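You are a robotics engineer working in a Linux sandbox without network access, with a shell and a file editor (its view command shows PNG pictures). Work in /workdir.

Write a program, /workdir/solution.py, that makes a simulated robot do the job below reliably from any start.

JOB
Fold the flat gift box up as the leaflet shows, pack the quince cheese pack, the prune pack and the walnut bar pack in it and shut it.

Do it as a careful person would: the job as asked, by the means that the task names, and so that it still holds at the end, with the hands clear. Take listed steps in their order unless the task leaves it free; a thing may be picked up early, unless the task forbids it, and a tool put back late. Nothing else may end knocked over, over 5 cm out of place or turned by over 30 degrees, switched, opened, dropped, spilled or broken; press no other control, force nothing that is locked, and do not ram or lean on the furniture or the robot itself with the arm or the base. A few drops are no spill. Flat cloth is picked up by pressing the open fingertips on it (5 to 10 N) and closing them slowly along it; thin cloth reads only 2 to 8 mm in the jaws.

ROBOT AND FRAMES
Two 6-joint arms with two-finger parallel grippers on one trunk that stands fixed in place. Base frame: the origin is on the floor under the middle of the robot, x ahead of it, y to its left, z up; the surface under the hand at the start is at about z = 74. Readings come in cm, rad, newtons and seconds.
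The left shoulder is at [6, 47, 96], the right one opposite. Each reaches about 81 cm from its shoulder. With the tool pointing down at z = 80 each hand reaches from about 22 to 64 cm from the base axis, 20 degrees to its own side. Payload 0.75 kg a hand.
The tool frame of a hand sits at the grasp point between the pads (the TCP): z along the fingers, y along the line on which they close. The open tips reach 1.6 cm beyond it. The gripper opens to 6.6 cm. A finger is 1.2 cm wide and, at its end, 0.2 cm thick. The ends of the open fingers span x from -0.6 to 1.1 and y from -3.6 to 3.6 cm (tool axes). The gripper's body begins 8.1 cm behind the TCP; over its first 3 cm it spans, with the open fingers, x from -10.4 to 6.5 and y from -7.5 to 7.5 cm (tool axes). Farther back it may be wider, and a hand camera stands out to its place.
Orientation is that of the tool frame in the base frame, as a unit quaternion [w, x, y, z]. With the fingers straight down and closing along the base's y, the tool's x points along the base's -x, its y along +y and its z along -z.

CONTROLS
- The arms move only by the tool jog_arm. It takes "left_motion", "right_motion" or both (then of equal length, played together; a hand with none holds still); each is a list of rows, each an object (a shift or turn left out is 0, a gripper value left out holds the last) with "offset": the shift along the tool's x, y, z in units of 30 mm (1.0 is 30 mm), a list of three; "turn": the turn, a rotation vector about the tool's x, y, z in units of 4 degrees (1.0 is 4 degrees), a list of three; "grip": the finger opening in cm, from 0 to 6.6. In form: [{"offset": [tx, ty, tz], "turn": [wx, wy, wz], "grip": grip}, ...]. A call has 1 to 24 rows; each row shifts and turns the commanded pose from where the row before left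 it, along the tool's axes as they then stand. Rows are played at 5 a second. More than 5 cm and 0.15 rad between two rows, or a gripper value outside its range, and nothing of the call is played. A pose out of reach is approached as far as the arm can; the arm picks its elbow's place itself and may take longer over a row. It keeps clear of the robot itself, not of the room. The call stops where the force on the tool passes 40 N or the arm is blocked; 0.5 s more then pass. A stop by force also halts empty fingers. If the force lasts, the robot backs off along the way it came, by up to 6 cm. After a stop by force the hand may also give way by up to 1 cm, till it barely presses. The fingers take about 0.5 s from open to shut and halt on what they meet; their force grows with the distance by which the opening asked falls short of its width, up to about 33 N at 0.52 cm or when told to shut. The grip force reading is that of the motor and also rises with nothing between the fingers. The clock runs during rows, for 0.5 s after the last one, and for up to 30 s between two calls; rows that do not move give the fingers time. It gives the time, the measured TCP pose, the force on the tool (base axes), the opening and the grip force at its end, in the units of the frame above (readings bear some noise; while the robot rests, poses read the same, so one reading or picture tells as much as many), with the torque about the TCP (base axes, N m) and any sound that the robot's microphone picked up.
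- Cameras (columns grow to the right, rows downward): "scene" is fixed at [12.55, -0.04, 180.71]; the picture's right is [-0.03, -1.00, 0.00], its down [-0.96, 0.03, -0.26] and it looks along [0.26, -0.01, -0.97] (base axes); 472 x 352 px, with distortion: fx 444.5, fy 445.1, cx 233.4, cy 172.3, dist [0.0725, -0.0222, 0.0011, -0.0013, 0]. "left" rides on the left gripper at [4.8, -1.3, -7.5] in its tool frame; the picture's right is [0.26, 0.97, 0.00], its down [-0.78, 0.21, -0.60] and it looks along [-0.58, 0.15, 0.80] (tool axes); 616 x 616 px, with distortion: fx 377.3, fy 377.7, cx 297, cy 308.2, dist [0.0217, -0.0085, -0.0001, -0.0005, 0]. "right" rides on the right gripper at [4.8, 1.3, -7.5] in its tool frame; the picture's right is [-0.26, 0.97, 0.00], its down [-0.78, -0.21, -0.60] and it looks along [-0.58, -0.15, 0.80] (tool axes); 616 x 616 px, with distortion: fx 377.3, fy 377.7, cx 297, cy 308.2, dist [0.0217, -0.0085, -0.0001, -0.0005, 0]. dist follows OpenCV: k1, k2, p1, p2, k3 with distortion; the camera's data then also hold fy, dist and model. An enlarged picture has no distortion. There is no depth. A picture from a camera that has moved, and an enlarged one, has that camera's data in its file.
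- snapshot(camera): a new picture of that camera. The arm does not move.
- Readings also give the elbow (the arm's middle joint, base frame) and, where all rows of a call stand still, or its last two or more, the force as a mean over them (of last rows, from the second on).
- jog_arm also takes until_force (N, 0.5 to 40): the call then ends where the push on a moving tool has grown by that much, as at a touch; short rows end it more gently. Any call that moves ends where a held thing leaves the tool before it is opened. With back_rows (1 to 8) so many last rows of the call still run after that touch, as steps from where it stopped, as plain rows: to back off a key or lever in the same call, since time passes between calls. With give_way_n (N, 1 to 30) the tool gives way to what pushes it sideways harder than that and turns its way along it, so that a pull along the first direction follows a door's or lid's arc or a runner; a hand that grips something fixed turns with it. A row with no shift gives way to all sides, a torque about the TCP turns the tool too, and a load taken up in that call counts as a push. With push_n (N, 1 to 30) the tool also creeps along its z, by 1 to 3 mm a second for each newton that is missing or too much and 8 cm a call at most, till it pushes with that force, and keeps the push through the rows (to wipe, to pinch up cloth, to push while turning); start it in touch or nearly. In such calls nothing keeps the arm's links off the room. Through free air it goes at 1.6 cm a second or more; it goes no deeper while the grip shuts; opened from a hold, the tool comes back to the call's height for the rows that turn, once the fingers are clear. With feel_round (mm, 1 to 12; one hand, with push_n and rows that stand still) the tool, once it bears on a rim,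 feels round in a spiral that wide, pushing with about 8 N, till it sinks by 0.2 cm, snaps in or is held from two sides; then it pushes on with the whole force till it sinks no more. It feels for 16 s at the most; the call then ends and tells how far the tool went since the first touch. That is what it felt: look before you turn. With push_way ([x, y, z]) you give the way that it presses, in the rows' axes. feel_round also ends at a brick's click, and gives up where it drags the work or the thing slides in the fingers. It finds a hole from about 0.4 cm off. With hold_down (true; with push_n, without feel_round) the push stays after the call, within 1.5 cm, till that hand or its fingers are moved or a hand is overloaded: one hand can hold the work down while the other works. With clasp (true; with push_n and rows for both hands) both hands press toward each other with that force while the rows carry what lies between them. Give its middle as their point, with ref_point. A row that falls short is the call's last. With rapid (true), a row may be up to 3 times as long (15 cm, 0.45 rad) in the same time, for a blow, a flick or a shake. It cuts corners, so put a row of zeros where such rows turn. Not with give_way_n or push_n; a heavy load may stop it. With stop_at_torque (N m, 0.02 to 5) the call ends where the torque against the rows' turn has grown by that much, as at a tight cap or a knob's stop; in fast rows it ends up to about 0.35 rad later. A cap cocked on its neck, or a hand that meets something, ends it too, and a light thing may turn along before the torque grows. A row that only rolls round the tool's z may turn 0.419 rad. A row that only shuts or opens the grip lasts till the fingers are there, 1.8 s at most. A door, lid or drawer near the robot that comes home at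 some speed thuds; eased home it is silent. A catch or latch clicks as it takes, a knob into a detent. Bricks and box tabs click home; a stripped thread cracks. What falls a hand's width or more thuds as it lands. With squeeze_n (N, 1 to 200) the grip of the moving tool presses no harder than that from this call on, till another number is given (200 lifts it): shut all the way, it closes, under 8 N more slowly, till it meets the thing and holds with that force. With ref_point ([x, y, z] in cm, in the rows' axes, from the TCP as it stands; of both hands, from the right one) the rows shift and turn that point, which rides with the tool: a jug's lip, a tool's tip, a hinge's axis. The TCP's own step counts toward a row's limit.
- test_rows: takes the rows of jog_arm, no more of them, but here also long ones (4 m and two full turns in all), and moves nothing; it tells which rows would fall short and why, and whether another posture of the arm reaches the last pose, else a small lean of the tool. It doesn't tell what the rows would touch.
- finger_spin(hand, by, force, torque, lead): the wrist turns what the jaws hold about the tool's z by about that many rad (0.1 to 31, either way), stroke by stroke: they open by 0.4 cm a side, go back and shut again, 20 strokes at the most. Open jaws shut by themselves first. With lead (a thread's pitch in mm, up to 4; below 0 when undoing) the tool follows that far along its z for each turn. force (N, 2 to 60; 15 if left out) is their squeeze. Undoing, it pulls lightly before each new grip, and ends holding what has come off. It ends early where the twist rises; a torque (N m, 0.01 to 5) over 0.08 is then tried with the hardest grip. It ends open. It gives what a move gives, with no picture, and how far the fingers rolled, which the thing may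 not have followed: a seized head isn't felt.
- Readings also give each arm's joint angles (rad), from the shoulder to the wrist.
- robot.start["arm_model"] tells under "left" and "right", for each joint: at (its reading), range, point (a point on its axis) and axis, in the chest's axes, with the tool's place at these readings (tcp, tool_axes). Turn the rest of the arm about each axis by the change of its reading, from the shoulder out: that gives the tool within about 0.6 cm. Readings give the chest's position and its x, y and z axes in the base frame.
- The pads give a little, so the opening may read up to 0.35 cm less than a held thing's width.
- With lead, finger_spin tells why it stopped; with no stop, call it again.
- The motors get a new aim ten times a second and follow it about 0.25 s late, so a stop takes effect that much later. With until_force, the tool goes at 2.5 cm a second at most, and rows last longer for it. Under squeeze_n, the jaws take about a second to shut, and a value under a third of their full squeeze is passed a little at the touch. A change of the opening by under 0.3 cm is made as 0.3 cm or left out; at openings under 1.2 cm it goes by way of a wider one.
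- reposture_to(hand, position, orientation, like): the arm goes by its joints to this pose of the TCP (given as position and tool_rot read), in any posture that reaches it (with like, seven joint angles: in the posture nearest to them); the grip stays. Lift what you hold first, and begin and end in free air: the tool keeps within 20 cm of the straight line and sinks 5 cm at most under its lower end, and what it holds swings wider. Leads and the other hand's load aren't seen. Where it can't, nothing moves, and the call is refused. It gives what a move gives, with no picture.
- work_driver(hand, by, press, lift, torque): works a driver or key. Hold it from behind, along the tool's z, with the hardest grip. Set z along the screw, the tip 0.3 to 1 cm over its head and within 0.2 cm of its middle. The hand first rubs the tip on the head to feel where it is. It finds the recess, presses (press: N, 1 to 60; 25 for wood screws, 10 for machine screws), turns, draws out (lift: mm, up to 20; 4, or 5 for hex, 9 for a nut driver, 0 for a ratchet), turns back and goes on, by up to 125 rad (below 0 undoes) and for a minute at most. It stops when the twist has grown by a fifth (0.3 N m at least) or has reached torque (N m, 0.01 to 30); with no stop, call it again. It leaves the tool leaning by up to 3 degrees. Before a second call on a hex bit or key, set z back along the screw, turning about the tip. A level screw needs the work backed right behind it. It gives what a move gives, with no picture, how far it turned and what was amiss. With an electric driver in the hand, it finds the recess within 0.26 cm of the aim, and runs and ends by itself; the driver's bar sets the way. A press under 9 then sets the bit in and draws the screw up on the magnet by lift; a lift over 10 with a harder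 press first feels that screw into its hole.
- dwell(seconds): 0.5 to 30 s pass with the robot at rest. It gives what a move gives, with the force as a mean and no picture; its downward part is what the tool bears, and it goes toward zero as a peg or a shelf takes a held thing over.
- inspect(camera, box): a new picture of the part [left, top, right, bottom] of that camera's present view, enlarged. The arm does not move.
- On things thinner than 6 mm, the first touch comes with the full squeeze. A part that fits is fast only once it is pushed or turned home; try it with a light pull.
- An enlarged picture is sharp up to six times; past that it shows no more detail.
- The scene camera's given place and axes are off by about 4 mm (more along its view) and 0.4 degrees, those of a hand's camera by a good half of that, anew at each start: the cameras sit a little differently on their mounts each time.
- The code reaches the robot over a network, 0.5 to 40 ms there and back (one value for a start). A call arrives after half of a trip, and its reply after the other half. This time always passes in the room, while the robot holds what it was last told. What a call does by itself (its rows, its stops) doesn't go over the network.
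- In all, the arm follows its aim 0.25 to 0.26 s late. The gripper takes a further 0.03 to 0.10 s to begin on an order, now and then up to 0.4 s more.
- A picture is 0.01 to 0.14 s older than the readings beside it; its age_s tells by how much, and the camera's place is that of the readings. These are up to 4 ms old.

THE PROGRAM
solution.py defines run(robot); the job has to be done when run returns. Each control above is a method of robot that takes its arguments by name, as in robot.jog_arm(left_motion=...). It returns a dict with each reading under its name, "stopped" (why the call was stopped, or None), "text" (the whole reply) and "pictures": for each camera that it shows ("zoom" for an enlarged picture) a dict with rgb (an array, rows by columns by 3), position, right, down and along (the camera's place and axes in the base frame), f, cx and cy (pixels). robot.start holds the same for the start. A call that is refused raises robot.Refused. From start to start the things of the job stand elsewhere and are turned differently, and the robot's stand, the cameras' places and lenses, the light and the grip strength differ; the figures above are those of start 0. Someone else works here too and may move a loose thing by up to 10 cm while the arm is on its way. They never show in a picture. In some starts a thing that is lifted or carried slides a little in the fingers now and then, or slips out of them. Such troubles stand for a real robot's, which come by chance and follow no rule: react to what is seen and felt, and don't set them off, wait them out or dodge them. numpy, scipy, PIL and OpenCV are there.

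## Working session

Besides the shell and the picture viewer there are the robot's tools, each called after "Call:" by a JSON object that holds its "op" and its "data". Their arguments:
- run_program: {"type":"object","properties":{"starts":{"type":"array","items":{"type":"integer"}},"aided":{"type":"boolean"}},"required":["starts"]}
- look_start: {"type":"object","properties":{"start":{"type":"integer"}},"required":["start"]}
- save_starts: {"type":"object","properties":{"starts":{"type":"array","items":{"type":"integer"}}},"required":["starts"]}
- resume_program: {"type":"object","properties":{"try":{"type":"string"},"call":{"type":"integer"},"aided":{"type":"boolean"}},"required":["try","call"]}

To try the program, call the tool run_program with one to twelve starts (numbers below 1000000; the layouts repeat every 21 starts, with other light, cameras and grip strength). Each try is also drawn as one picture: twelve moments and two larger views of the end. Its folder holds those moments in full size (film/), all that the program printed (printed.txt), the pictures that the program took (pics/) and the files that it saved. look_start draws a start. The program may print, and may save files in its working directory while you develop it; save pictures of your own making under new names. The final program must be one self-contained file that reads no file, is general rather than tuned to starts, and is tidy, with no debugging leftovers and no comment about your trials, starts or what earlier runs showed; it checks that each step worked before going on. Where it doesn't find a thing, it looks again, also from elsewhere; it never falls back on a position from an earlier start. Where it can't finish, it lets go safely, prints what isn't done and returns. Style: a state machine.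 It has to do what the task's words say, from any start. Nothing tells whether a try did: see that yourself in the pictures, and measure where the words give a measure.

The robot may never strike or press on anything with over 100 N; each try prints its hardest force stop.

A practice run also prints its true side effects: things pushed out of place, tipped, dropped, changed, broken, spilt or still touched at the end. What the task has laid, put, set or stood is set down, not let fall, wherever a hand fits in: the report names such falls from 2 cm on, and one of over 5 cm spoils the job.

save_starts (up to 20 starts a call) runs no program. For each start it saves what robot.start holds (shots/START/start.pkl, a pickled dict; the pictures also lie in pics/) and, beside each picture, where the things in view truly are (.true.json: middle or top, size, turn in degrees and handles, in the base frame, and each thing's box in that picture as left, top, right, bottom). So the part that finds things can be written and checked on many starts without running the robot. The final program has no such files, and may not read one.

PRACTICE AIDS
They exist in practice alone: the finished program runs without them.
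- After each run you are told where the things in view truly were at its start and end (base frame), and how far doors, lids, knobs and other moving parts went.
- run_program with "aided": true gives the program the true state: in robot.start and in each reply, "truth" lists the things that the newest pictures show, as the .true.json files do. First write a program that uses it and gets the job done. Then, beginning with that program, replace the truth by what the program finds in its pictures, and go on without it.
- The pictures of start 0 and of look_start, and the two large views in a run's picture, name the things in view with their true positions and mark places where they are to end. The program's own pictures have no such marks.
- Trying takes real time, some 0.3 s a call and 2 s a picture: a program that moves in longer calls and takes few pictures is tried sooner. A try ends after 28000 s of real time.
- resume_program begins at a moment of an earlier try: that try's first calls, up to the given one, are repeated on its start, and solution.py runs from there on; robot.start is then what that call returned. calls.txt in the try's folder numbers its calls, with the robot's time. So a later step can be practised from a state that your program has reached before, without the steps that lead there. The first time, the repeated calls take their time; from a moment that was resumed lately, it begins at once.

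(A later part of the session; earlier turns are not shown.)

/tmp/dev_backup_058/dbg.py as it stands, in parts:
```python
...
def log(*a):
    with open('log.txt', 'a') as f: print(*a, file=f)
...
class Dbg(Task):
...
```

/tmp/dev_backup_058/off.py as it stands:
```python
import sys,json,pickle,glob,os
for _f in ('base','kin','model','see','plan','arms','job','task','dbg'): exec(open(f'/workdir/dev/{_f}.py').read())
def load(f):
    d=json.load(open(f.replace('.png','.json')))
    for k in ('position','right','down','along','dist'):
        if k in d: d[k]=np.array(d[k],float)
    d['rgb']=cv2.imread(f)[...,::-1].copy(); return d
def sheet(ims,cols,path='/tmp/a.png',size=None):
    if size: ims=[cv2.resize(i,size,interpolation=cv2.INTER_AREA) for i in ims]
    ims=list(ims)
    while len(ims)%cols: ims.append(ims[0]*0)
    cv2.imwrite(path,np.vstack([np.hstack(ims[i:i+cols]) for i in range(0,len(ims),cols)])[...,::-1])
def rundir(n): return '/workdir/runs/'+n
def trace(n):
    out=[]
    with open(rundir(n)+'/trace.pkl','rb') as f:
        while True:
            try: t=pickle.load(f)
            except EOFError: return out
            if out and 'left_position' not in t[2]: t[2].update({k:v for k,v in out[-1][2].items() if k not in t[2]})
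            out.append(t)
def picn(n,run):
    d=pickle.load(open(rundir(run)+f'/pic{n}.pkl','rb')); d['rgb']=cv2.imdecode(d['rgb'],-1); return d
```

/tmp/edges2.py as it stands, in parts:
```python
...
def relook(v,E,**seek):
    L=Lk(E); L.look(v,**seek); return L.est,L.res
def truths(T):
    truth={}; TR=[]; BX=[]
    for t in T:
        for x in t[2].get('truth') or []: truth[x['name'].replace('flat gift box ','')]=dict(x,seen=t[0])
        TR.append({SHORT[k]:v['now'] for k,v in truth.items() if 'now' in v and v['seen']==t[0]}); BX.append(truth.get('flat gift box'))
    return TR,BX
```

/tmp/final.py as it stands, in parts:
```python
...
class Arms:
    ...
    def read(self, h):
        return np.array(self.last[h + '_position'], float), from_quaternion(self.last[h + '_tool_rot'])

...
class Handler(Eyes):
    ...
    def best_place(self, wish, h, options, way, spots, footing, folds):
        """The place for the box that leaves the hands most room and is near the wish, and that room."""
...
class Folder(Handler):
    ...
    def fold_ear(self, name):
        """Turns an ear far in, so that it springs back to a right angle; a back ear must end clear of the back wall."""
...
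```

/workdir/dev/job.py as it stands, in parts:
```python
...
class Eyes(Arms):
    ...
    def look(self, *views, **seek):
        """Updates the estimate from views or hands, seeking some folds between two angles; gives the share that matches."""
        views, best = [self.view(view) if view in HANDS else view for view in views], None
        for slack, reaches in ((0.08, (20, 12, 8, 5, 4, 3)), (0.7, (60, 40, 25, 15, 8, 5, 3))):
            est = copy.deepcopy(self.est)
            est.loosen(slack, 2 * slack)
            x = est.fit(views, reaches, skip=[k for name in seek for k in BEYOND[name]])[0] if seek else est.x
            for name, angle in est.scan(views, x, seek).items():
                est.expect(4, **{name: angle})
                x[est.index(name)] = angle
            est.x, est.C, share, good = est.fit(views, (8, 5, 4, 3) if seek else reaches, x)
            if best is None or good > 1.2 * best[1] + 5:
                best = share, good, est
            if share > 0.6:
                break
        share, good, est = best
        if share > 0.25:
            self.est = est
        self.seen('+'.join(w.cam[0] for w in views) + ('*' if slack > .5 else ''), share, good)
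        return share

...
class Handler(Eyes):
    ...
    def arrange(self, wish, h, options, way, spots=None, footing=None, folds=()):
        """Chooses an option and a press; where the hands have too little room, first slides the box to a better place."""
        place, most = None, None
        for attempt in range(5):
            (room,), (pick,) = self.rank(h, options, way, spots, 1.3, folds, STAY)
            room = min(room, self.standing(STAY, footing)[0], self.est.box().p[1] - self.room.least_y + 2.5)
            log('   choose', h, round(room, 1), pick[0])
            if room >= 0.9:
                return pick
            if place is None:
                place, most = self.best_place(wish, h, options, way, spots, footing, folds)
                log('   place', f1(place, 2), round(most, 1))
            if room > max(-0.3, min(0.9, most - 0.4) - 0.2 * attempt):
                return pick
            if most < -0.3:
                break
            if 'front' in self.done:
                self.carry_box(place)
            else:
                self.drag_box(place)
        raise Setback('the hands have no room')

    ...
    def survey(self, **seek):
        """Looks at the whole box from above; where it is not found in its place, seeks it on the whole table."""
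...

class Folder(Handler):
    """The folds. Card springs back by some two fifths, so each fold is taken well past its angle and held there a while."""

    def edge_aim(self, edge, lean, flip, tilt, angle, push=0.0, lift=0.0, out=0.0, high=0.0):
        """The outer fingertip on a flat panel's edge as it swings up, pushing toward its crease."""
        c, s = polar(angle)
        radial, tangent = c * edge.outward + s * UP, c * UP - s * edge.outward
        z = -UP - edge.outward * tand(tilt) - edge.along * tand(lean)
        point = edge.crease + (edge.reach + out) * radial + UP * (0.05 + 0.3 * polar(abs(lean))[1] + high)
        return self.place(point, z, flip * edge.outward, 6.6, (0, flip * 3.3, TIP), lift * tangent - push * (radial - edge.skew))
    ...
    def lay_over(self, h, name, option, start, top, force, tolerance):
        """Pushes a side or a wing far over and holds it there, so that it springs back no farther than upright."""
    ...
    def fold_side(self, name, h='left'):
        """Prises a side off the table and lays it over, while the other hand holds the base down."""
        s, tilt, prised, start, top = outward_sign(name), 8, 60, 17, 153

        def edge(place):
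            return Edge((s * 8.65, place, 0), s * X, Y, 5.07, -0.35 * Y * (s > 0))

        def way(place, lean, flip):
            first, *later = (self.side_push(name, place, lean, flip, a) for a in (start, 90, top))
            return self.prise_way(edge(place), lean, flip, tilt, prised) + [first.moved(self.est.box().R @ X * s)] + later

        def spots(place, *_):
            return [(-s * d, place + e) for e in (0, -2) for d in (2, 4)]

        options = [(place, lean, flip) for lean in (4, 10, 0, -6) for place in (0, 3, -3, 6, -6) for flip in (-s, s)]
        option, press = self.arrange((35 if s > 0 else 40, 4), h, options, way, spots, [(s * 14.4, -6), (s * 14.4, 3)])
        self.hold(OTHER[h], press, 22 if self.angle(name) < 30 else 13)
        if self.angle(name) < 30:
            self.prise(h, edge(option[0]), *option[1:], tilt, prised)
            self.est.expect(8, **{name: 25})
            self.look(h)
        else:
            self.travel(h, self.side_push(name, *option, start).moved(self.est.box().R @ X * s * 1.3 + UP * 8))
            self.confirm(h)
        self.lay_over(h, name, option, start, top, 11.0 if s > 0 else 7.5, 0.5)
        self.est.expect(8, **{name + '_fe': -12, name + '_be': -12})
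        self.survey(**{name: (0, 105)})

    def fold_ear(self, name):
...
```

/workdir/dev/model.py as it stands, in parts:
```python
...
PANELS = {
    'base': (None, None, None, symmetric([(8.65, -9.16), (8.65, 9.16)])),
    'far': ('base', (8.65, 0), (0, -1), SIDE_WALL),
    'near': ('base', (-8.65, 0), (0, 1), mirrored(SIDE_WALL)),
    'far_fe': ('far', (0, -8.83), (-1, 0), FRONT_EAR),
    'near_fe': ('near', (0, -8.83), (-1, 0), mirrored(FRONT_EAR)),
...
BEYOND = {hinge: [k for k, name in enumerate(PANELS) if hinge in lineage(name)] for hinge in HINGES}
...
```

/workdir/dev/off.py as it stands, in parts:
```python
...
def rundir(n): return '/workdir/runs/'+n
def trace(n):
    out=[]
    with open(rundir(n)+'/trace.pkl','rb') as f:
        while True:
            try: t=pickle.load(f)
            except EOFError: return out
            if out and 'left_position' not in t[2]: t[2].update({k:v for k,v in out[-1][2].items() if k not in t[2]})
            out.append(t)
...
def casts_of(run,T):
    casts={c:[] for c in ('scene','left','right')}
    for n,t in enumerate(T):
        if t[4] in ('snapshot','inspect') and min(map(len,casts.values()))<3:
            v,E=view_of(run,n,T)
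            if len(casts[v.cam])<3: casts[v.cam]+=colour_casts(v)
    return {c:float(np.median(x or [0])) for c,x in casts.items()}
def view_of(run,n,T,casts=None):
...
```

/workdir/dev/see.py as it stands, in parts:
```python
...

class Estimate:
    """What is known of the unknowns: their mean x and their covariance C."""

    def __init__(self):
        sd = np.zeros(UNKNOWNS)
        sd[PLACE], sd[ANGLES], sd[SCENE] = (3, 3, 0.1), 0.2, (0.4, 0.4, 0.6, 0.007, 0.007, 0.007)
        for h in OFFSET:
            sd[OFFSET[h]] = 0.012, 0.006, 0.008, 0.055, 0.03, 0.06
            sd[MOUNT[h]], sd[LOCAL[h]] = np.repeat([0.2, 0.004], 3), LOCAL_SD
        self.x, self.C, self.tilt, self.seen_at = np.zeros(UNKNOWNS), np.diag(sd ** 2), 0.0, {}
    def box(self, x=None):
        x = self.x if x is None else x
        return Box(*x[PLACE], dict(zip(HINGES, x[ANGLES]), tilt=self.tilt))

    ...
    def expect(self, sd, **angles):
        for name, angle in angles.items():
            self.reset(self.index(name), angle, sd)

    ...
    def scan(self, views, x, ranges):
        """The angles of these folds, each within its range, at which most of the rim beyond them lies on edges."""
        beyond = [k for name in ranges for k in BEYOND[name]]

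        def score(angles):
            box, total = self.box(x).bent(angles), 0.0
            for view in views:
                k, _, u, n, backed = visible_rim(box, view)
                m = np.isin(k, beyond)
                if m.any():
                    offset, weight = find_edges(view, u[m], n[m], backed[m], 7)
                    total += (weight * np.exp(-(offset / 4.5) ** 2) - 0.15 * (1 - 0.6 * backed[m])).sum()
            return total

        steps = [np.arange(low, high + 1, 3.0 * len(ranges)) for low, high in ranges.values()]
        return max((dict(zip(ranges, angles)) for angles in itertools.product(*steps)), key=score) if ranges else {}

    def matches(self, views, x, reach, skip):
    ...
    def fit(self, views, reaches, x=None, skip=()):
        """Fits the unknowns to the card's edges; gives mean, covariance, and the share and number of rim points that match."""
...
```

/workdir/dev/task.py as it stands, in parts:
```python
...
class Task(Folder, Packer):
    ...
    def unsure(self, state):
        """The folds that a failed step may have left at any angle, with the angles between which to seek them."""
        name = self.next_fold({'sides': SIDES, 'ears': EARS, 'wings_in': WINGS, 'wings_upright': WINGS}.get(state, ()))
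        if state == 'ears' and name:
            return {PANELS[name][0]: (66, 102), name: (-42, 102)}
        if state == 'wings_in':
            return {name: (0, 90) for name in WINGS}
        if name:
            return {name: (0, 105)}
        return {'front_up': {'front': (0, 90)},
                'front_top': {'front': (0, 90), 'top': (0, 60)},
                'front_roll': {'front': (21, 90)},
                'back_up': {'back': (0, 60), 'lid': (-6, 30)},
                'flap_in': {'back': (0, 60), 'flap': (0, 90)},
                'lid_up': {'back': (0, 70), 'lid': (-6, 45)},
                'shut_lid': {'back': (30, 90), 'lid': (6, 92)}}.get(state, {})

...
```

```bash
cd /tmp && cat > t15.py <<'E'
exec(open('/workdir/dev/off.py').read()); exec(open('/tmp/edges2.py').read())
import time
part=int(sys.argv[1])
runs=[r for r in sorted(os.listdir('/workdir/runs')) if r[:3] in ('055','060','061')][part::2]
for run in runs:
    T=trace(run); C=casts_of(run,T); TR,BX=truths(T); L=open(rundir(run)+'/log.txt').read(); o=run[:3]+'_'+run[-2:]
    for blk in L.split('== ')[1:]:
        m=re.search(r'held l:\[(-?)',blk)
        if not blk.startswith('sides') or not m: continue
        name='near' if m[1] else 'far'; k=re.search(r'\[(\d+)\] look s',blk[m.end():])
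        if not k: continue
        n=int(k[1]); v,E=view_of(run,n,T,C); names=(name,name+'_fe',name+'_be'); t0=time.time()
        f=lambda A:'/'.join(f'{A[q]:.0f}' if q in A else '?' for q in names)
        E1,(s1,g)=relook(v,E,**{name:(0,105)}); t0=time.time()
        E2,(s2,g)=relook(v,E,**{name:(0,105),names[1]:(-45,0),names[2]:(-45,0)})
        a1,a2=E1.box().angles,E2.box().angles
        if max(abs(a1[q]-a2[q]) for q in names)>3 or any(abs(TR[n].get(q,a2[q])-a2[q])>5 for q in names):
            print(o,n,name,'true',f(TR[n]),'old',f(a1),f'{s1:.2f}','new',f(a2),f'{s2:.2f} {time.time()-t0:.1f}s')
E
export OMP_NUM_THREADS=1 OPENBLAS_NUM_THREADS=1; (timeout 570 python3 t15.py 0 & timeout 570 python3 t15.py 1; wait) | sort
```

```text
055_21 122 near true 86/?/-7 old 104/-8/-8 0.94 new 87/-7/-7 0.98 4.5s
055_21 150 far true ?/?/-12 old 87/-12/-11 0.98 new 87/-16/-10 0.96 4.7s
055_27 79 near true 92/?/-31 old 90/-12/-12 0.87 new 91/-30/-29 0.98 4.3s
055_30 110 near true 92/?/-30 old 102/-12/-13 0.84 new 90/-28/-27 0.89 5.0s
055_33 110 near true 87/?/-13 old 87/-13/-12 0.97 new 83/-11/-11 0.96 4.0s
055_38 163 near true 87/?/-13 old 87/-13/-13 0.98 new 84/-11/-11 0.96 3.1s
055_38 99 far true 87/?/-14 old 88/-13/-12 0.96 new 88/-16/-13 0.95 3.0s
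055_40 159 near true 90/-23/-23 old 86/-20/-18 0.92 new 87/-24/-19 0.93 3.0s
060_45 78 near true 91/?/-28 old 92/-16/-12 0.80 new 92/-29/-28 0.91 3.9s
060_53 197 near true 91/-27/-27 old 90/-12/-12 0.90 new 90/-27/-27 0.99 3.1s
060_62 53 near true 5/?/0 old 7/-10/-10 0.95 new 8/-1/-0 0.97 3.2s
060_62 80 near true 89/?/-22 old 89/-13/-20 0.90 new 90/-0/-20 0.93 3.5s
061_65 142 near true ?/?/? old 91/-13/-12 0.84 new 91/-27/-28 0.92 3.5s
061_66 177 far true ?/?/? old 86/-11/-8 0.90 new 86/-0/-8 0.91 2.9s
061_67 139 near true ?/?/? old 84/-13/-12 0.94 new 83/-9/-11 0.92 3.1s
061_67 97 far true ?/?/? old 88/-12/-12 0.96 new 88/-16/-13 0.94 4.4s
061_68 134 near true ?/?/? old 93/-11/-12 0.87 new 92/-37/-36 0.97 3.1s
061_70 123 near true ?/?/? old 87/-13/-13 0.95 new 83/-11/-10 0.93 3.3s
061_71 108 near true ?/?/? old 60/-17/-12 0.86 new 90/-35/-45 0.97 3.3s
061_71 129 near true ?/?/? old 58/-18/-11 0.85 new 91/-36/-45 0.97 3.1s
061_71 150 near true ?/?/? old 57/-17/-12 0.84 new 91/-36/-45 0.98 3.1s
061_71 87 near true ?/?/? old 57/-13/-12 0.86 new 85/-20/-36 0.98 3.5s
061_72 118 near true ?/?/? old 90/-12/-12 0.88 new 90/-27/-26 0.97 3.4s
061_72 160 far true ?/?/? old 87/-11/-11 0.78 new 87/-17/-12 0.75 3.1s
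061_73 86 near true ?/?/? old 89/-12/-12 0.86 new 90/-35/-34 0.95 3.1s
061_74 156 near true ?/?/? old 93/-12/-12 0.86 new 91/-26/-26 0.95 3.1s
```

```bash
cd /workdir/dev && python3 - <<'E'
s=open('see.py').read()
s=s.replace('''        """The angles of these folds, each within its range, at which most of the rim beyond them lies on edges."""
        beyond = [k for name in ranges for k in BEYOND[name]]
''','''        """The angles of folds, within their ranges, at which most of the rim beyond them lies on edges."""
        beyond = panels_beyond(ranges)
''')
s=s.replace('''        return max((dict(zip(ranges, angles)) for angles in itertools.product(*steps)), key=score) if ranges else {}
''','''        trials = ({name: a for names, a in zip(ranges, angles) for name in names.split()} for angles in itertools.product(*steps))
        return max(trials, key=score)
''')
s=s.replace('''class Estimate:
''','''def panels_beyond(ranges):
    """The panels that move with the folds to be sought; a key of the ranges may name several folds that stand alike."""
    return [k for names in ranges for name in names.split() for k in BEYOND[name]]


class Estimate:
''')
open('see.py','w').write(s)
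s=open('job.py').read()
s=s.replace('''            x = est.fit(views, reaches, skip=[k for name in seek for k in BEYOND[name]])[0] if seek else est.x
            for name, angle in est.scan(views, x, seek).items():
''','''            x = est.fit(views, reaches, skip=panels_beyond(seek))[0] if seek else est.x
            for name, angle in est.scan(views, x, seek).items() if seek else ():
''')
s=s.replace('''        self.lay_over(h, name, option, start, top, 11.0 if s > 0 else 7.5, 0.5)
        self.est.expect(8, **{name + '_fe': -12, name + '_be': -12})
        self.survey(**{name: (0, 105)})
''','''        self.lay_over(h, name, option, start, top, 11.0 if s > 0 else 6.8, 0.5)
        self.survey(**side_ranges(name))
''')
s=s.replace('''class Folder(Handler):
''','''def side_ranges(name):
    """The angles between which to seek a side, and its ears, which bend back as it is laid over."""
    return {name: (0, 105), f'{name}_fe {name}_be': (-48, 0)}


class Folder(Handler):
''')
s=s.replace('''            if room > max(-0.3, min(0.9, most - 0.4) - 0.2 * attempt):
''','''            if room > max(-0.3, min(0.9, most - (0.1 if self.tries else 0.4)) - 0.2 * attempt):
''')
open('job.py','w').write(s)
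s=open('task.py').read()
s=s.replace('''            return {PANELS[name][0]: (66, 102), name: (-42, 102)}
''','''            return {PANELS[name][0]: (66, 102), name: (-48, 102)}
        if state == 'sides' and name:
            return side_ranges(name)
''')
open('task.py','w').write(s)
E
sed -i "s/E2,(s2,g)=relook(v,E,.*/E2,(s2,g)=relook(v,E,**side_ranges(name))/" /tmp/t15.py; cd /tmp; export OMP_NUM_THREADS=1 OPENBLAS_NUM_THREADS=1; (timeout 570 python3 t15.py 0 & timeout 570 python3 t15.py 1; wait) | sort | cut -c1-90
```

```text
055_21 122 near true 86/?/-7 old 104/-8/-8 0.94 new 86/-6/-6 0.98 1.3s
055_24 196 far true 85/?/-9 old 88/-11/-7 0.73 new 88/-12/-11 0.68 1.5s
055_27 79 near true 92/?/-31 old 90/-12/-12 0.87 new 91/-31/-30 0.98 1.6s
055_30 110 near true 92/?/-30 old 102/-12/-13 0.84 new 94/-31/-29 0.91 1.3s
060_45 78 near true 91/?/-28 old 92/-16/-12 0.80 new 92/-29/-29 0.91 1.2s
060_53 197 near true 91/-27/-27 old 90/-12/-12 0.90 new 90/-26/-26 0.99 1.3s
060_62 53 near true 5/?/0 old 7/-10/-10 0.95 new 7/-0/0 0.97 1.2s
060_62 80 near true 89/?/-22 old 89/-13/-20 0.90 new 90/-18/-20 0.91 1.2s
061_65 142 near true ?/?/? old 91/-13/-12 0.84 new 93/-29/-29 0.92 1.3s
061_66 177 far true ?/?/? old 86/-11/-8 0.90 new 85/-6/-7 0.91 1.3s
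061_68 134 near true ?/?/? old 93/-11/-12 0.87 new 92/-37/-36 0.97 1.2s
061_71 108 near true ?/?/? old 60/-17/-12 0.86 new 90/-35/-36 0.98 1.3s
061_71 129 near true ?/?/? old 58/-18/-11 0.85 new 91/-36/-36 0.98 1.2s
061_71 150 near true ?/?/? old 57/-17/-12 0.84 new 91/-36/-36 0.98 1.2s
061_71 87 near true ?/?/? old 57/-13/-12 0.86 new 85/-21/-18 0.98 1.2s
061_72 118 near true ?/?/? old 90/-12/-12 0.88 new 90/-27/-26 0.97 1.2s
061_73 86 near true ?/?/? old 89/-12/-12 0.86 new 90/-35/-34 0.95 1.2s
061_74 156 near true ?/?/? old 93/-12/-12 0.86 new 90/-25/-25 0.93 1.2s
```

```bash
cd /tmp && cat > t16.py <<'E'
exec(open('/workdir/dev/off.py').read())
class Stop(Exception): pass
for run in ('061_start68','061_start65','061_start73','061_start45','061_start64'):
    f=sorted(glob.glob(rundir(run)+'/ck_ears*.pkl'),key=lambda f:int(re.findall(r'\d+',f)[-1]))[0]
    RESUME=('ears',base64.b64encode(open(f,'rb').read()))
    class R: start={'text':''}; Refused=Exception
    Dbg.note=lambda *a:None
    b=Dbg(R); o=run[-2:]
    def arrange(wish,h,options,way,spots=None,footing=None,folds=()):
        global o
        place,most=b.best_place(wish,h,options,way,spots,footing,folds); o+=f' {most:.1f}@{place[0]:.0f},{place[1]:.0f},{math.degrees(place[2]):.0f}'; raise Stop
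    b.arrange=arrange
    for name in ('near_fe','near_be'):
        o+=' |'
        for a in (-12,-30,-42):
            b.est.expect(2,near_fe=a if name=='near_fe' else 89,near_be=a)
            try: b.fold_ear(name)
            except Stop: pass
    print(o)
E
python3 t16.py
```

```text
68 | 1.6@38,4,0 0.9@38,2,10 1.0@38,8,-10 | 1.6@38,4,0 1.6@38,4,-10 1.6@43,10,-10
65 | 1.6@38,4,0 0.9@38,2,10 1.0@38,8,-10 | 1.6@38,4,0 1.6@38,4,-10 1.3@41,10,-10
73 | 1.6@38,4,0 1.6@41,2,10 1.0@38,8,-10 | 1.6@38,4,0 1.6@38,4,-10 1.6@43,10,-10
45 | 1.6@38,4,0 1.6@41,2,10 1.0@38,8,-10 | 1.6@38,4,0 1.6@38,4,-10 1.6@43,10,-10
64 | 1.6@38,4,0 1.6@42,2,10 1.0@38,8,-10 | 1.6@38,4,0 1.6@37,4,-10 1.0@40,10,-10
```

```bash
cd /workdir/dev && ./mkfinal && cp ../solution.py /tmp/final.py && python3 -m pyflakes ../solution.py 2>&1 | head; grep -n -E "log\(|self\.show|self\.seen|self\.mark|f1\(|open\(" ../solution.py | head; sed -n 1,30p ../solution.py; timeout 400 python3 fuzz.py /tmp/final.py 055_start35 2>&1 | tail -8 | cut -c1-200
```

```text
2403 lines, longest 130
python3.13: No module named pyflakes
286:SHADOW = math.log(200)
305:        self.warm, self.light = np.log(rgb[..., 0] / rgb[..., 2]), np.log(rgb[..., 0] + rgb[..., 1])
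434:        self.x, self.C, self.tilt, self.seen_at = np.zeros(UNKNOWNS), np.diag(sd ** 2), 0.0, {}
469:            moved = (view.q - self.seen_at.get(view.cam, np.inf)) / [0.3, 0.3, 0.5, 0.7, 0.7, 1.0]
471:            self.seen_at[view.cam] = view.q
617:    logs, half = np.log(cv2.GaussianBlur(view.rgb, (0, 0), 0.6)), LEAFLET[0] / 2
643:    r, g, b = np.moveaxis(np.log(cv2.GaussianBlur(rgb, (0, 0), 0.6)), -1, 0)
"""Folds a flat gift box up, packs three packs in it and shuts it, with two soft arms.

A model of the box (its place and its fourteen folds) is fitted to the card's edges in the pictures, together with the errors
of the arms' readings. The hands' aims are worked out in that model. A state machine takes the leaflet's steps in their order,
checks each, and after a setback lets go, looks again and repeats the step. Lengths are in centimetres, forces in newtons,
the folds' and the hands' angles in degrees, and joint angles and yaws in radians.
"""
import contextlib
import copy
import functools
import itertools
import math
import re

import cv2
import numpy as np
from scipy.optimize import least_squares
from scipy.spatial.transform import Rotation


# ---------------------------------------------------------------- geometry

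X, Y, UP = np.eye(3)
TABLE = 74.0


def unit(v):
    v = np.asarray(v, float)
    return v / np.linalg.norm(v)

  File "/tmp/final.py", line 1034, in play
    reply = self.call('jog_arm', **{h + '_motion': rows[h][k:k + 24] for h in aims}, **options)
  File "/tmp/final.py", line 944, in call
    reply = getattr(self.robot, control)(**args)
  File "/workdir/dev/fuzz.py", line 23, in call
    s.n+=1; r=dict(T[s.n][2]); assert T[s.n][4]==control
                                      ^^^^^^^^^^^^^^^^^^
AssertionError
```

Call:
{"op": "run_program", "data": {"starts": [71,75,76,77,78,79,80,81,82,83,84,85]}}

```text
start 71: the program ran to its end; ended at 1142 s after 534 calls; force stops 0; side effects: none; picture: runs/062_start71/film.png
truly, at the start (base frame, cm): flat gift box middle [41.7, 14.9, 74.1], turned 19.0 degrees; quince cheese pack middle [51.5, -31.0, 75.1], turned -104.0 degrees; flat gift box inside top [41.7, 15.0, 74.3], turned 19.0 degrees; prune pack middle [39.8, -31.9, 75.1], turned -149.0 degrees; walnut bar pack middle [44.9, -17.0, 75.0], turned 144.0 degrees; flat gift box left front ear middle [34.9, 0.2, 74.1], turned to -0.0 degrees (shut 90.0, open 0.0); flat gift box left side middle [31.1, 11.3, 74.1], turned to 0.0 degrees (shut 90.0, open 0.0); flat gift box front wall middle [45.5, 3.8, 74.1], turned to -0.0 degrees (shut 90.0, open 0.0); flat gift box wall top middle [46.4, 1.0, 74.1], turned to -0.0 degrees (shut 90.0, open 0.0); flat gift box left back ear middle [27.4, 22.3, 74.1], turned to 0.0 degrees (shut 90.0, open 0.0); flat gift box inner wall middle [47.3, -1.7, 74.1], turned to 0.0 degrees (shut 90.0, open 0.0); flat gift box back wall middle [38.0, 26.0, 74.1], turned to -0.0 degrees (shut 90.0, open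 0.0); flat gift box right front ear middle [56.1, 7.3, 74.1], turned to -0.0 degrees (shut 90.0, open 0.0); flat gift box right side middle [52.4, 18.5, 74.1], turned to 0.0 degrees (shut 90.0, open 0.0); flat gift box left lid wing middle [24.6, 33.6, 74.1], turned to 0.0 degrees (shut 90.0, open 0.0)
truly, at the end (base frame, cm): flat gift box middle [38.8, -3.5, 74.1], turned -1.0 degrees; quince cheese pack middle [51.5, -31.0, 75.1], turned -104.0 degrees; flat gift box inside top [38.8, -3.4, 74.3], turned -1.0 degrees; prune pack middle [39.8, -31.9, 75.1], turned -149.0 degrees; walnut bar pack middle [30.3, -26.9, 75.0], turned -179.0 degrees; flat gift box left lid wing middle [31.6, 19.8, 77.0], turned to 103.6 degrees (shut 90.0, open 0.0); flat gift box lid flap middle [39.6, 28.6, 77.6], turned to 68.5 degrees (shut 90.0, open 0.0); flat gift box left back ear middle [33.2, 5.3, 76.8], turned to 92.0 degrees (shut 90.0, open 0.0); flat gift box lid middle [39.4, 19.4, 75.1], turned to -1.1 degrees (shut 90.0, open 0.0); flat gift box wall top middle [38.6, -12.4, 79.3], turned to 83.9 degrees (shut 90.0, open 0.0); flat gift box front wall middle [38.6, -12.7, 76.7], turned to 89.5 degrees (shut 90.0, open 0.0); flat gift box right lid wing middle [48.4, 19.4, 76.9], turned to 65.7 degrees (shut 90.0, open 0.0); flat gift box inner wall middle [38.6, -12.0, 76.8], turned to 95.2 degrees (shut 90.0, open 0.0); flat gift box back wall middle [39.1, 8.2, 74.3], turned to 4.5 degrees (shut 90.0, open 0.0); flat gift box right back ear middle [44.8, 5.0, 76.7], turned to 92.4 degrees (shut 90.0, open 0.0); flat gift box left side middle [30.1, -3.3, 76.7], turned to 88.9 degrees (shut 90.0, open 0.0)
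truly, parts that move: flat gift box left front ear turns from 90 (shut) to 0 (open) degrees: -0 at the start, -45 to 150.8 on the way, 89.6 at the end; flat gift box left side turns from 90 (shut) to 0 (open) degrees: 0 at the start, 0 to 151 on the way, 88.9 at the end; flat gift box front wall turns from 90 (shut) to 0 (open) degrees: -0 at the start, -0.8 to 90.5 on the way, 89.5 at the end; flat gift box wall top turns from 90 (shut) to 0 (open) degrees: -0 at the start, -3.4 to 97 on the way, 83.9 at the end; flat gift box left back ear turns from 90 (shut) to 0 (open) degrees: 0 at the start, -44.9 to 156.2 on the way, 92 at the end; flat gift box inner wall turns from 90 (shut) to 0 (open) degrees: 0 at the start, -6.1 to 110.2 on the way, 95.2 at the end; flat gift box back wall turns from 90 (shut) to 0 (open) degrees: -0 at the start, -2.1 to 34.4 on the way, 4.5 at the end; flat gift box right front ear turns from 90 (shut) to 0 (open) degrees: -0 at the start, -29.7 to 150.3 on the way, 89.6 at the end
Not done: the step "wings_upright" and all after it, since the fold "near_wing" has sprung back.

start 75: the program ran to its end; ended at 1149 s after 556 calls; force stops 0; side effects: none; picture: runs/062_start75/film.png
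truly, at the start (base frame, cm): flat gift box middle [44.8, 9.1, 74.1], turned 17.0 degrees; quince cheese pack middle [26.4, -35.2, 75.1], turned -54.0 degrees; flat gift box inside top [44.7, 9.2, 74.3], turned 17.0 degrees; prune pack middle [46.2, -30.2, 75.1], turned -14.0 degrees; walnut bar pack middle [25.2, -8.9, 75.0], turned -92.0 degrees; flat gift box left side middle [34.0, 5.8, 74.1], turned to 0.0 degrees (shut 90.0, open 0.0); flat gift box left back ear middle [30.6, 16.9, 74.1], turned to 0.0 degrees (shut 90.0, open 0.0); flat gift box left front ear middle [37.5, -5.5, 74.1], turned to -0.0 degrees (shut 90.0, open 0.0); flat gift box back wall middle [41.3, 20.3, 74.1], turned to -0.0 degrees (shut 90.0, open 0.0); flat gift box front wall middle [48.2, -2.2, 74.1], turned to -0.0 degrees (shut 90.0, open 0.0); flat gift box wall top middle [49.1, -4.9, 74.1], turned to -0.0 degrees (shut 90.0, open 0.0); flat gift box right side middle [55.5, 12.4, 74.1], turned to 0.0 degrees (shut 90.0, open 0.0); flat gift box left lid wing middle [28.2, 28.3, 74.1], turned to 0.0 degrees (shut 90.0, open 0.0); flat gift box inner wall middle [49.9, -7.6, 74.1], turned to 0.0 degrees (shut 90.0, open 0.0); flat gift box lid middle [38.0, 31.0, 74.1], turned to 0.0 degrees (shut 90.0, open 0.0); flat gift box right back ear middle [52.0, 23.5, 74.1], turned to 0.0 degrees (shut 90.0, open 0.0)
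truly, at the end (base frame, cm): flat gift box middle [36.8, -6.9, 74.1], turned 2.0 degrees; flat gift box wall top middle [37.1, -15.7, 79.3], turned to 89.9 degrees (shut 90.0, open 0.0); flat gift box front wall middle [37.1, -16.1, 76.7], turned to 89.4 degrees (shut 90.0, open 0.0); flat gift box inner wall middle [37.1, -15.4, 76.7], turned to 89.3 degrees (shut 90.0, open 0.0); flat gift box lid flap middle [37.1, -14.9, 77.0], turned to 86.8 degrees (shut 90.0, open 0.0); flat gift box lid middle [36.8, -6.2, 79.2], turned to 92.9 degrees (shut 90.0, open 0.0); flat gift box left side middle [28.2, -7.2, 76.7], turned to 89.3 degrees (shut 90.0, open 0.0); flat gift box left lid wing middle [28.7, -6.8, 77.2], turned to 91.4 degrees (shut 90.0, open 0.0)
truly, parts that move: flat gift box left side turns from 90 (shut) to 0 (open) degrees: 0 at the start, 0 to 142.9 on the way, 89.3 at the end; flat gift box left back ear turns from 90 (shut) to 0 (open) degrees: 0 at the start, -14.3 to 152.3 on the way, 89.5 at the end; flat gift box left front ear turns from 90 (shut) to 0 (open) degrees: -0 at the start, -14.1 to 150.1 on the way, 89.6 at the end; flat gift box back wall turns from 90 (shut) to 0 (open) degrees: -0 at the start, -2.2 to 90.5 on the way, 87.7 at the end; flat gift box front wall turns from 90 (shut) to 0 (open) degrees: -0 at the start, -1.4 to 90.5 on the way, 89.4 at the end; flat gift box wall top turns from 90 (shut) to 0 (open) degrees: -0 at the start, -1.8 to 96.7 on the way, 89.9 at the end; flat gift box right side turns from 90 (shut) to 0 (open) degrees: 0 at the start, 0 to 145.3 on the way, 89.3 at the end; flat gift box left lid wing turns from 90 (shut) to 0 (open) degrees: 0 at the start, -0.1 to 153.9 on the way, 91.4 at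 the end
The box is folded, packed and shut.

start 76: the program ran to its end; ended at 1234 s after 615 calls; force stops 1, the hardest at 40 N; side effects: none; picture: runs/062_start76/film.png
truly, at the start (base frame, cm): flat gift box middle [34.7, 21.3, 74.1], turned -9.0 degrees; quince cheese pack middle [26.4, -19.4, 75.1], turned 146.0 degrees; flat gift box inside top [34.7, 21.4, 74.3], turned -9.0 degrees; prune pack middle [37.3, -14.6, 75.1], turned -95.0 degrees; walnut bar pack middle [54.0, -13.6, 75.0], turned 131.0 degrees; flat gift box front wall middle [32.8, 9.7, 74.1], turned to -0.0 degrees (shut 90.0, open 0.0); flat gift box wall top middle [32.3, 6.8, 74.1], turned to -0.0 degrees (shut 90.0, open 0.0); flat gift box inner wall middle [31.9, 4.0, 74.1], turned to 0.0 degrees (shut 90.0, open 0.0); flat gift box left front ear middle [21.7, 11.5, 74.1], turned to -0.0 degrees (shut 90.0, open 0.0); flat gift box right front ear middle [43.9, 7.9, 74.1], turned to -0.0 degrees (shut 90.0, open 0.0); flat gift box left side middle [23.6, 23.1, 74.1], turned to 0.0 degrees (shut 90.0, open 0.0); flat gift box right side middle [45.7, 19.5, 74.1], turned to 0.0 degrees (shut 90.0, open 0.0); flat gift box back wall middle [36.5, 32.9, 74.1], turned to -0.0 degrees (shut 90.0, open 0.0); flat gift box left back ear middle [25.5, 34.6, 74.1], turned to 0.0 degrees (shut 90.0, open 0.0); flat gift box right back ear middle [47.6, 31.0, 74.1], turned to 0.0 degrees (shut 90.0, open 0.0); flat gift box lid middle [38.3, 43.9, 74.1], turned to 0.0 degrees (shut 90.0, open 0.0)
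truly, at the end (base frame, cm): flat gift box middle [35.4, -6.0, 74.1], turned 4.0 degrees; flat gift box wall top middle [36.0, -14.8, 79.3], turned to 85.5 degrees (shut 90.0, open 0.0); flat gift box left front ear middle [30.3, -15.2, 76.7], turned to 89.6 degrees (shut 90.0, open 0.0); flat gift box front wall middle [36.1, -15.1, 76.7], turned to 89.5 degrees (shut 90.0, open 0.0); flat gift box inner wall middle [36.0, -14.4, 76.8], turned to 93.7 degrees (shut 90.0, open 0.0); flat gift box lid flap middle [36.0, -14.0, 76.9], turned to 87.5 degrees (shut 90.0, open 0.0); flat gift box lid middle [35.3, -5.3, 79.2], turned to 92.4 degrees (shut 90.0, open 0.0); flat gift box left side middle [26.7, -6.6, 76.7], turned to 89.3 degrees (shut 90.0, open 0.0); flat gift box left lid wing middle [27.2, -6.3, 77.2], turned to 90.4 degrees (shut 90.0, open 0.0)
truly, parts that move: flat gift box front wall turns from 90 (shut) to 0 (open) degrees: -0 at the start, -1.5 to 90.5 on the way, 89.5 at the end; flat gift box wall top turns from 90 (shut) to 0 (open) degrees: -0 at the start, -0.2 to 91.6 on the way, 85.5 at the end; flat gift box inner wall turns from 90 (shut) to 0 (open) degrees: 0 at the start, -13.1 to 106.9 on the way, 93.7 at the end; flat gift box left front ear turns from 90 (shut) to 0 (open) degrees: -0 at the start, -29.5 to 150.4 on the way, 89.6 at the end; flat gift box right front ear turns from 90 (shut) to 0 (open) degrees: -0 at the start, -32.6 to 151.1 on the way, 89.6 at the end; flat gift box left side turns from 90 (shut) to 0 (open) degrees: 0 at the start, 0 to 147.8 on the way, 89.3 at the end; flat gift box right side turns from 90 (shut) to 0 (open) degrees: 0 at the start, 0 to 147.9 on the way, 89.3 at the end; flat gift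 box back wall turns from 90 (shut) to 0 (open) degrees: -0 at the start, -2.1 to 90.5 on the way, 88.2 at the end
The box is folded, packed and shut.

start 77: the program ran to its end; ended at 1148 s after 540 calls; force stops 0; side effects: none; picture: runs/062_start77/film.png
truly, at the start (base frame, cm): flat gift box middle [39.3, 8.3, 74.1], turned 17.0 degrees; quince cheese pack middle [27.4, -14.0, 75.1], turned -124.0 degrees; flat gift box inside top [39.2, 8.4, 74.3], turned 17.0 degrees; prune pack middle [29.5, -43.2, 75.1], turned 66.0 degrees; walnut bar pack middle [36.3, -29.9, 75.0], turned 30.0 degrees; flat gift box left side middle [28.5, 5.1, 74.1], turned to 0.0 degrees (shut 90.0, open 0.0); flat gift box front wall middle [42.6, -2.9, 74.1], turned to -0.0 degrees (shut 90.0, open 0.0); flat gift box left front ear middle [31.9, -6.2, 74.1], turned to -0.0 degrees (shut 90.0, open 0.0); flat gift box wall top middle [43.4, -5.7, 74.1], turned to -0.0 degrees (shut 90.0, open 0.0); flat gift box back wall middle [35.9, 19.5, 74.1], turned to -0.0 degrees (shut 90.0, open 0.0); flat gift box left back ear middle [25.2, 16.3, 74.1], turned to 0.0 degrees (shut 90.0, open 0.0); flat gift box inner wall middle [44.3, -8.4, 74.1], turned to 0.0 degrees (shut 90.0, open 0.0); flat gift box right side middle [50.0, 11.5, 74.1], turned to 0.0 degrees (shut 90.0, open 0.0); flat gift box right front ear middle [53.4, 0.2, 74.1], turned to -0.0 degrees (shut 90.0, open 0.0); flat gift box right back ear middle [46.6, 22.7, 74.1], turned to 0.0 degrees (shut 90.0, open 0.0); flat gift box lid middle [32.7, 30.2, 74.1], turned to 0.0 degrees (shut 90.0, open 0.0)
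truly, at the end (base frame, cm): flat gift box middle [36.8, -4.3, 74.1], turned 0.0 degrees; flat gift box wall top middle [36.8, -13.2, 79.3], turned to 89.8 degrees (shut 90.0, open 0.0); flat gift box front wall middle [36.8, -13.5, 76.7], turned to 89.4 degrees (shut 90.0, open 0.0); flat gift box back wall middle [36.8, 4.9, 76.7], turned to 88.0 degrees (shut 90.0, open 0.0); flat gift box inner wall middle [36.8, -12.8, 76.7], turned to 89.4 degrees (shut 90.0, open 0.0); flat gift box lid flap middle [36.8, -12.4, 76.8], turned to 86.6 degrees (shut 90.0, open 0.0)
truly, parts that move: flat gift box left side turns from 90 (shut) to 0 (open) degrees: 0 at the start, 0 to 143.7 on the way, 89.5 at the end; flat gift box front wall turns from 90 (shut) to 0 (open) degrees: -0 at the start, -0.3 to 90.5 on the way, 89.4 at the end; flat gift box left front ear turns from 90 (shut) to 0 (open) degrees: -0 at the start, -16.6 to 150.7 on the way, 89.6 at the end; flat gift box wall top turns from 90 (shut) to 0 (open) degrees: -0 at the start, -2.8 to 97.5 on the way, 89.8 at the end; flat gift box back wall turns from 90 (shut) to 0 (open) degrees: -0 at the start, -2.2 to 90.5 on the way, 88 at the end; flat gift box left back ear turns from 90 (shut) to 0 (open) degrees: 0 at the start, -16.9 to 154.7 on the way, 91 at the end; flat gift box inner wall turns from 90 (shut) to 0 (open) degrees: 0 at the start, -6.1 to 109.6 on the way, 89.4 at the end; flat gift box right side turns from 90 (shut) to 0 (open) degrees: 0 at the start, 0 to 147 on the way, 89.5 at the end
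The box is folded, packed and shut.

start 78: the program ran to its end; ended at 1132 s after 532 calls; force stops 0; side effects: none; picture: runs/062_start78/film.png
truly, at the start (base frame, cm): flat gift box middle [43.8, 8.0, 74.1], turned 11.0 degrees; quince cheese pack middle [25.9, -15.4, 75.1], turned -45.0 degrees; flat gift box inside top [43.7, 8.2, 74.3], turned 11.0 degrees; prune pack middle [28.5, -35.7, 75.1], turned 92.0 degrees; walnut bar pack middle [56.9, -24.0, 75.0], turned 30.0 degrees; flat gift box left side middle [32.8, 6.0, 74.1], turned to 0.0 degrees (shut 90.0, open 0.0); flat gift box left back ear middle [30.6, 17.4, 74.1], turned to 0.0 degrees (shut 90.0, open 0.0); flat gift box left front ear middle [35.0, -5.6, 74.1], turned to -0.0 degrees (shut 90.0, open 0.0); flat gift box back wall middle [41.6, 19.6, 74.1], turned to -0.0 degrees (shut 90.0, open 0.0); flat gift box left lid wing middle [29.4, 29.0, 74.1], turned to 0.0 degrees (shut 90.0, open 0.0); flat gift box front wall middle [46.0, -3.5, 74.1], turned to -0.0 degrees (shut 90.0, open 0.0); flat gift box inner wall middle [47.0, -9.1, 74.1], turned to 0.0 degrees (shut 90.0, open 0.0); flat gift box wall top middle [46.5, -6.3, 74.1], turned to -0.0 degrees (shut 90.0, open 0.0); flat gift box lid middle [39.5, 30.6, 74.1], turned to 0.0 degrees (shut 90.0, open 0.0); flat gift box right side middle [54.8, 10.1, 74.1], turned to 0.0 degrees (shut 90.0, open 0.0); flat gift box right back ear middle [52.6, 21.6, 74.1], turned to 0.0 degrees (shut 90.0, open 0.0)
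truly, at the end (base frame, cm): flat gift box middle [36.8, -6.6, 74.1], turned -2.0 degrees; flat gift box wall top middle [36.5, -15.4, 79.3], turned to 88.8 degrees (shut 90.0, open 0.0); flat gift box front wall middle [36.5, -15.8, 76.7], turned to 89.4 degrees (shut 90.0, open 0.0); flat gift box inner wall middle [36.5, -15.1, 76.8], turned to 90.4 degrees (shut 90.0, open 0.0); flat gift box lid flap middle [36.6, -14.6, 76.6], turned to 85.8 degrees (shut 90.0, open 0.0)
truly, parts that move: flat gift box left side turns from 90 (shut) to 0 (open) degrees: 0 at the start, 0 to 149 on the way, 89.5 at the end; flat gift box left back ear turns from 90 (shut) to 0 (open) degrees: 0 at the start, -37.2 to 157.3 on the way, 89.5 at the end; flat gift box left front ear turns from 90 (shut) to 0 (open) degrees: -0 at the start, -37.3 to 150.7 on the way, 89.6 at the end; flat gift box back wall turns from 90 (shut) to 0 (open) degrees: -0 at the start, -2.2 to 90.6 on the way, 87.6 at the end; flat gift box left lid wing turns from 90 (shut) to 0 (open) degrees: 0 at the start, -0.2 to 153.8 on the way, 91.2 at the end; flat gift box front wall turns from 90 (shut) to 0 (open) degrees: -0 at the start, -1.3 to 90.5 on the way, 89.4 at the end; flat gift box inner wall turns from 90 (shut) to 0 (open) degrees: 0 at the start, -8.1 to 110.9 on the way, 90.4 at the end; flat gift box wall top turns from 90 (shut) to 0 (open) degrees: -0 at the start, -1.7 to 97.1 on the way, 88.8 at the end
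The box is folded, packed and shut.

start 79: the program ran to its end; ended at 542 s after 289 calls; force stops 0; side effects: none; picture: runs/062_start79/film.png
truly, at the start (base frame, cm): flat gift box middle [50.8, 21.3, 74.1], turned -9.0 degrees; quince cheese pack middle [40.8, -30.9, 75.1], turned -174.0 degrees; flat gift box inside top [50.8, 21.5, 74.3], turned -9.0 degrees; prune pack middle [41.0, -13.5, 75.1], turned 131.0 degrees; walnut bar pack middle [57.1, -10.8, 75.0], turned 104.0 degrees; flat gift box left front ear middle [37.9, 11.5, 74.1], turned to -0.0 degrees (shut 90.0, open 0.0); flat gift box left side middle [39.7, 23.1, 74.1], turned to 0.0 degrees (shut 90.0, open 0.0); flat gift box front wall middle [48.9, 9.7, 74.1], turned to -0.0 degrees (shut 90.0, open 0.0); flat gift box wall top middle [48.5, 6.9, 74.1], turned to -0.0 degrees (shut 90.0, open 0.0); flat gift box inner wall middle [48.0, 4.1, 74.1], turned to 0.0 degrees (shut 90.0, open 0.0); flat gift box left back ear middle [41.5, 34.6, 74.1], turned to 0.0 degrees (shut 90.0, open 0.0); flat gift box back wall middle [52.6, 32.9, 74.1], turned to -0.0 degrees (shut 90.0, open 0.0); flat gift box right front ear middle [60.0, 8.0, 74.1], turned to -0.0 degrees (shut 90.0, open 0.0); flat gift box right side middle [61.9, 19.6, 74.1], turned to 0.0 degrees (shut 90.0, open 0.0); flat gift box right back ear middle [63.7, 31.1, 74.1], turned to 0.0 degrees (shut 90.0, open 0.0); flat gift box left lid wing middle [44.3, 45.9, 74.1], turned to 0.0 degrees (shut 90.0, open 0.0)
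truly, at the end (base frame, cm): flat gift box middle [40.3, 4.4, 74.2], turned 4.0 degrees; quince cheese pack middle [40.8, -30.9, 75.1], turned -174.0 degrees; flat gift box inside top [40.3, 4.5, 74.3], turned 4.0 degrees; prune pack middle [50.3, -26.8, 75.1], turned -180.0 degrees; walnut bar pack middle [54.8, -36.8, 75.0], turned 104.0 degrees; flat gift box inner wall middle [41.6, -13.0, 74.2], turned to -0.0 degrees (shut 90.0, open 0.0); flat gift box left lid wing middle [28.4, 26.8, 74.2], turned to 0.2 degrees (shut 90.0, open 0.0); flat gift box lid flap middle [37.8, 38.0, 74.2], turned to 0.3 degrees (shut 90.0, open 0.0); flat gift box wall top middle [41.4, -10.2, 74.2], turned to 0.0 degrees (shut 90.0, open 0.0); flat gift box left front ear middle [30.0, -8.2, 74.2], turned to 0.5 degrees (shut 90.0, open 0.0); flat gift box front wall middle [41.2, -7.3, 74.2], turned to 0.0 degrees (shut 90.0, open 0.0)
truly, parts that move: flat gift box left front ear turns from 90 (shut) to 0 (open) degrees: -0 at the start, -0 to 0.5 on the way, 0.5 at the end; flat gift box left side turns from 90 (shut) to 0 (open) degrees: 0 at the start, 0 to 1.3 on the way, 1.2 at the end; flat gift box front wall turns from 90 (shut) to 0 (open) degrees: -0 at the start, -0 to 0.7 on the way, 0 at the end; flat gift box wall top turns from 90 (shut) to 0 (open) degrees: -0 at the start, -0.2 to 0.1 on the way, 0 at the end; flat gift box inner wall turns from 90 (shut) to 0 (open) degrees: 0 at the start, -0.1 to 0.2 on the way, -0 at the end; flat gift box left back ear turns from 90 (shut) to 0 (open) degrees: 0 at the start, 0 to 0 on the way, 0 at the end; flat gift box back wall turns from 90 (shut) to 0 (open) degrees: -0 at the start, -0.1 to 0.2 on the way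, -0 at the end; flat gift box right front ear turns from 90 (shut) to 0 (open) degrees: -0 at the start, -0 to 0.3 on the way, 0.3 at the end
Not done: the step "sides" and all after it, since the fingertip has slipped off the edge.

start 80: the program ran to its end; ended at 968 s after 464 calls; force stops 0; side effects: none; picture: runs/062_start80/film.png
truly, at the start (base frame, cm): flat gift box middle [37.3, 17.4, 74.1], turned -12.0 degrees; quince cheese pack middle [50.9, -29.9, 75.1], turned 108.0 degrees; flat gift box inside top [37.3, 17.6, 74.3], turned -12.0 degrees; prune pack middle [44.9, -6.6, 75.1], turned -62.0 degrees; walnut bar pack middle [33.0, -20.3, 75.0], turned 159.0 degrees; flat gift box inner wall middle [33.7, 0.3, 74.1], turned to 0.0 degrees (shut 90.0, open 0.0); flat gift box wall top middle [34.2, 3.1, 74.1], turned to -0.0 degrees (shut 90.0, open 0.0); flat gift box right front ear middle [45.8, 3.6, 74.1], turned to -0.0 degrees (shut 90.0, open 0.0); flat gift box front wall middle [34.8, 6.0, 74.1], turned to -0.0 degrees (shut 90.0, open 0.0); flat gift box left front ear middle [23.9, 8.2, 74.1], turned to -0.0 degrees (shut 90.0, open 0.0); flat gift box left side middle [26.3, 19.7, 74.1], turned to 0.0 degrees (shut 90.0, open 0.0); flat gift box left back ear middle [28.7, 31.2, 74.1], turned to 0.0 degrees (shut 90.0, open 0.0); flat gift box right side middle [48.2, 15.1, 74.1], turned to 0.0 degrees (shut 90.0, open 0.0); box leaflet middle [71.0, 3.5, 87.3], turned -83.0 degrees; flat gift box back wall middle [39.7, 28.9, 74.1], turned to -0.0 degrees (shut 90.0, open 0.0); flat gift box right back ear middle [50.6, 26.6, 74.1], turned to 0.0 degrees (shut 90.0, open 0.0)
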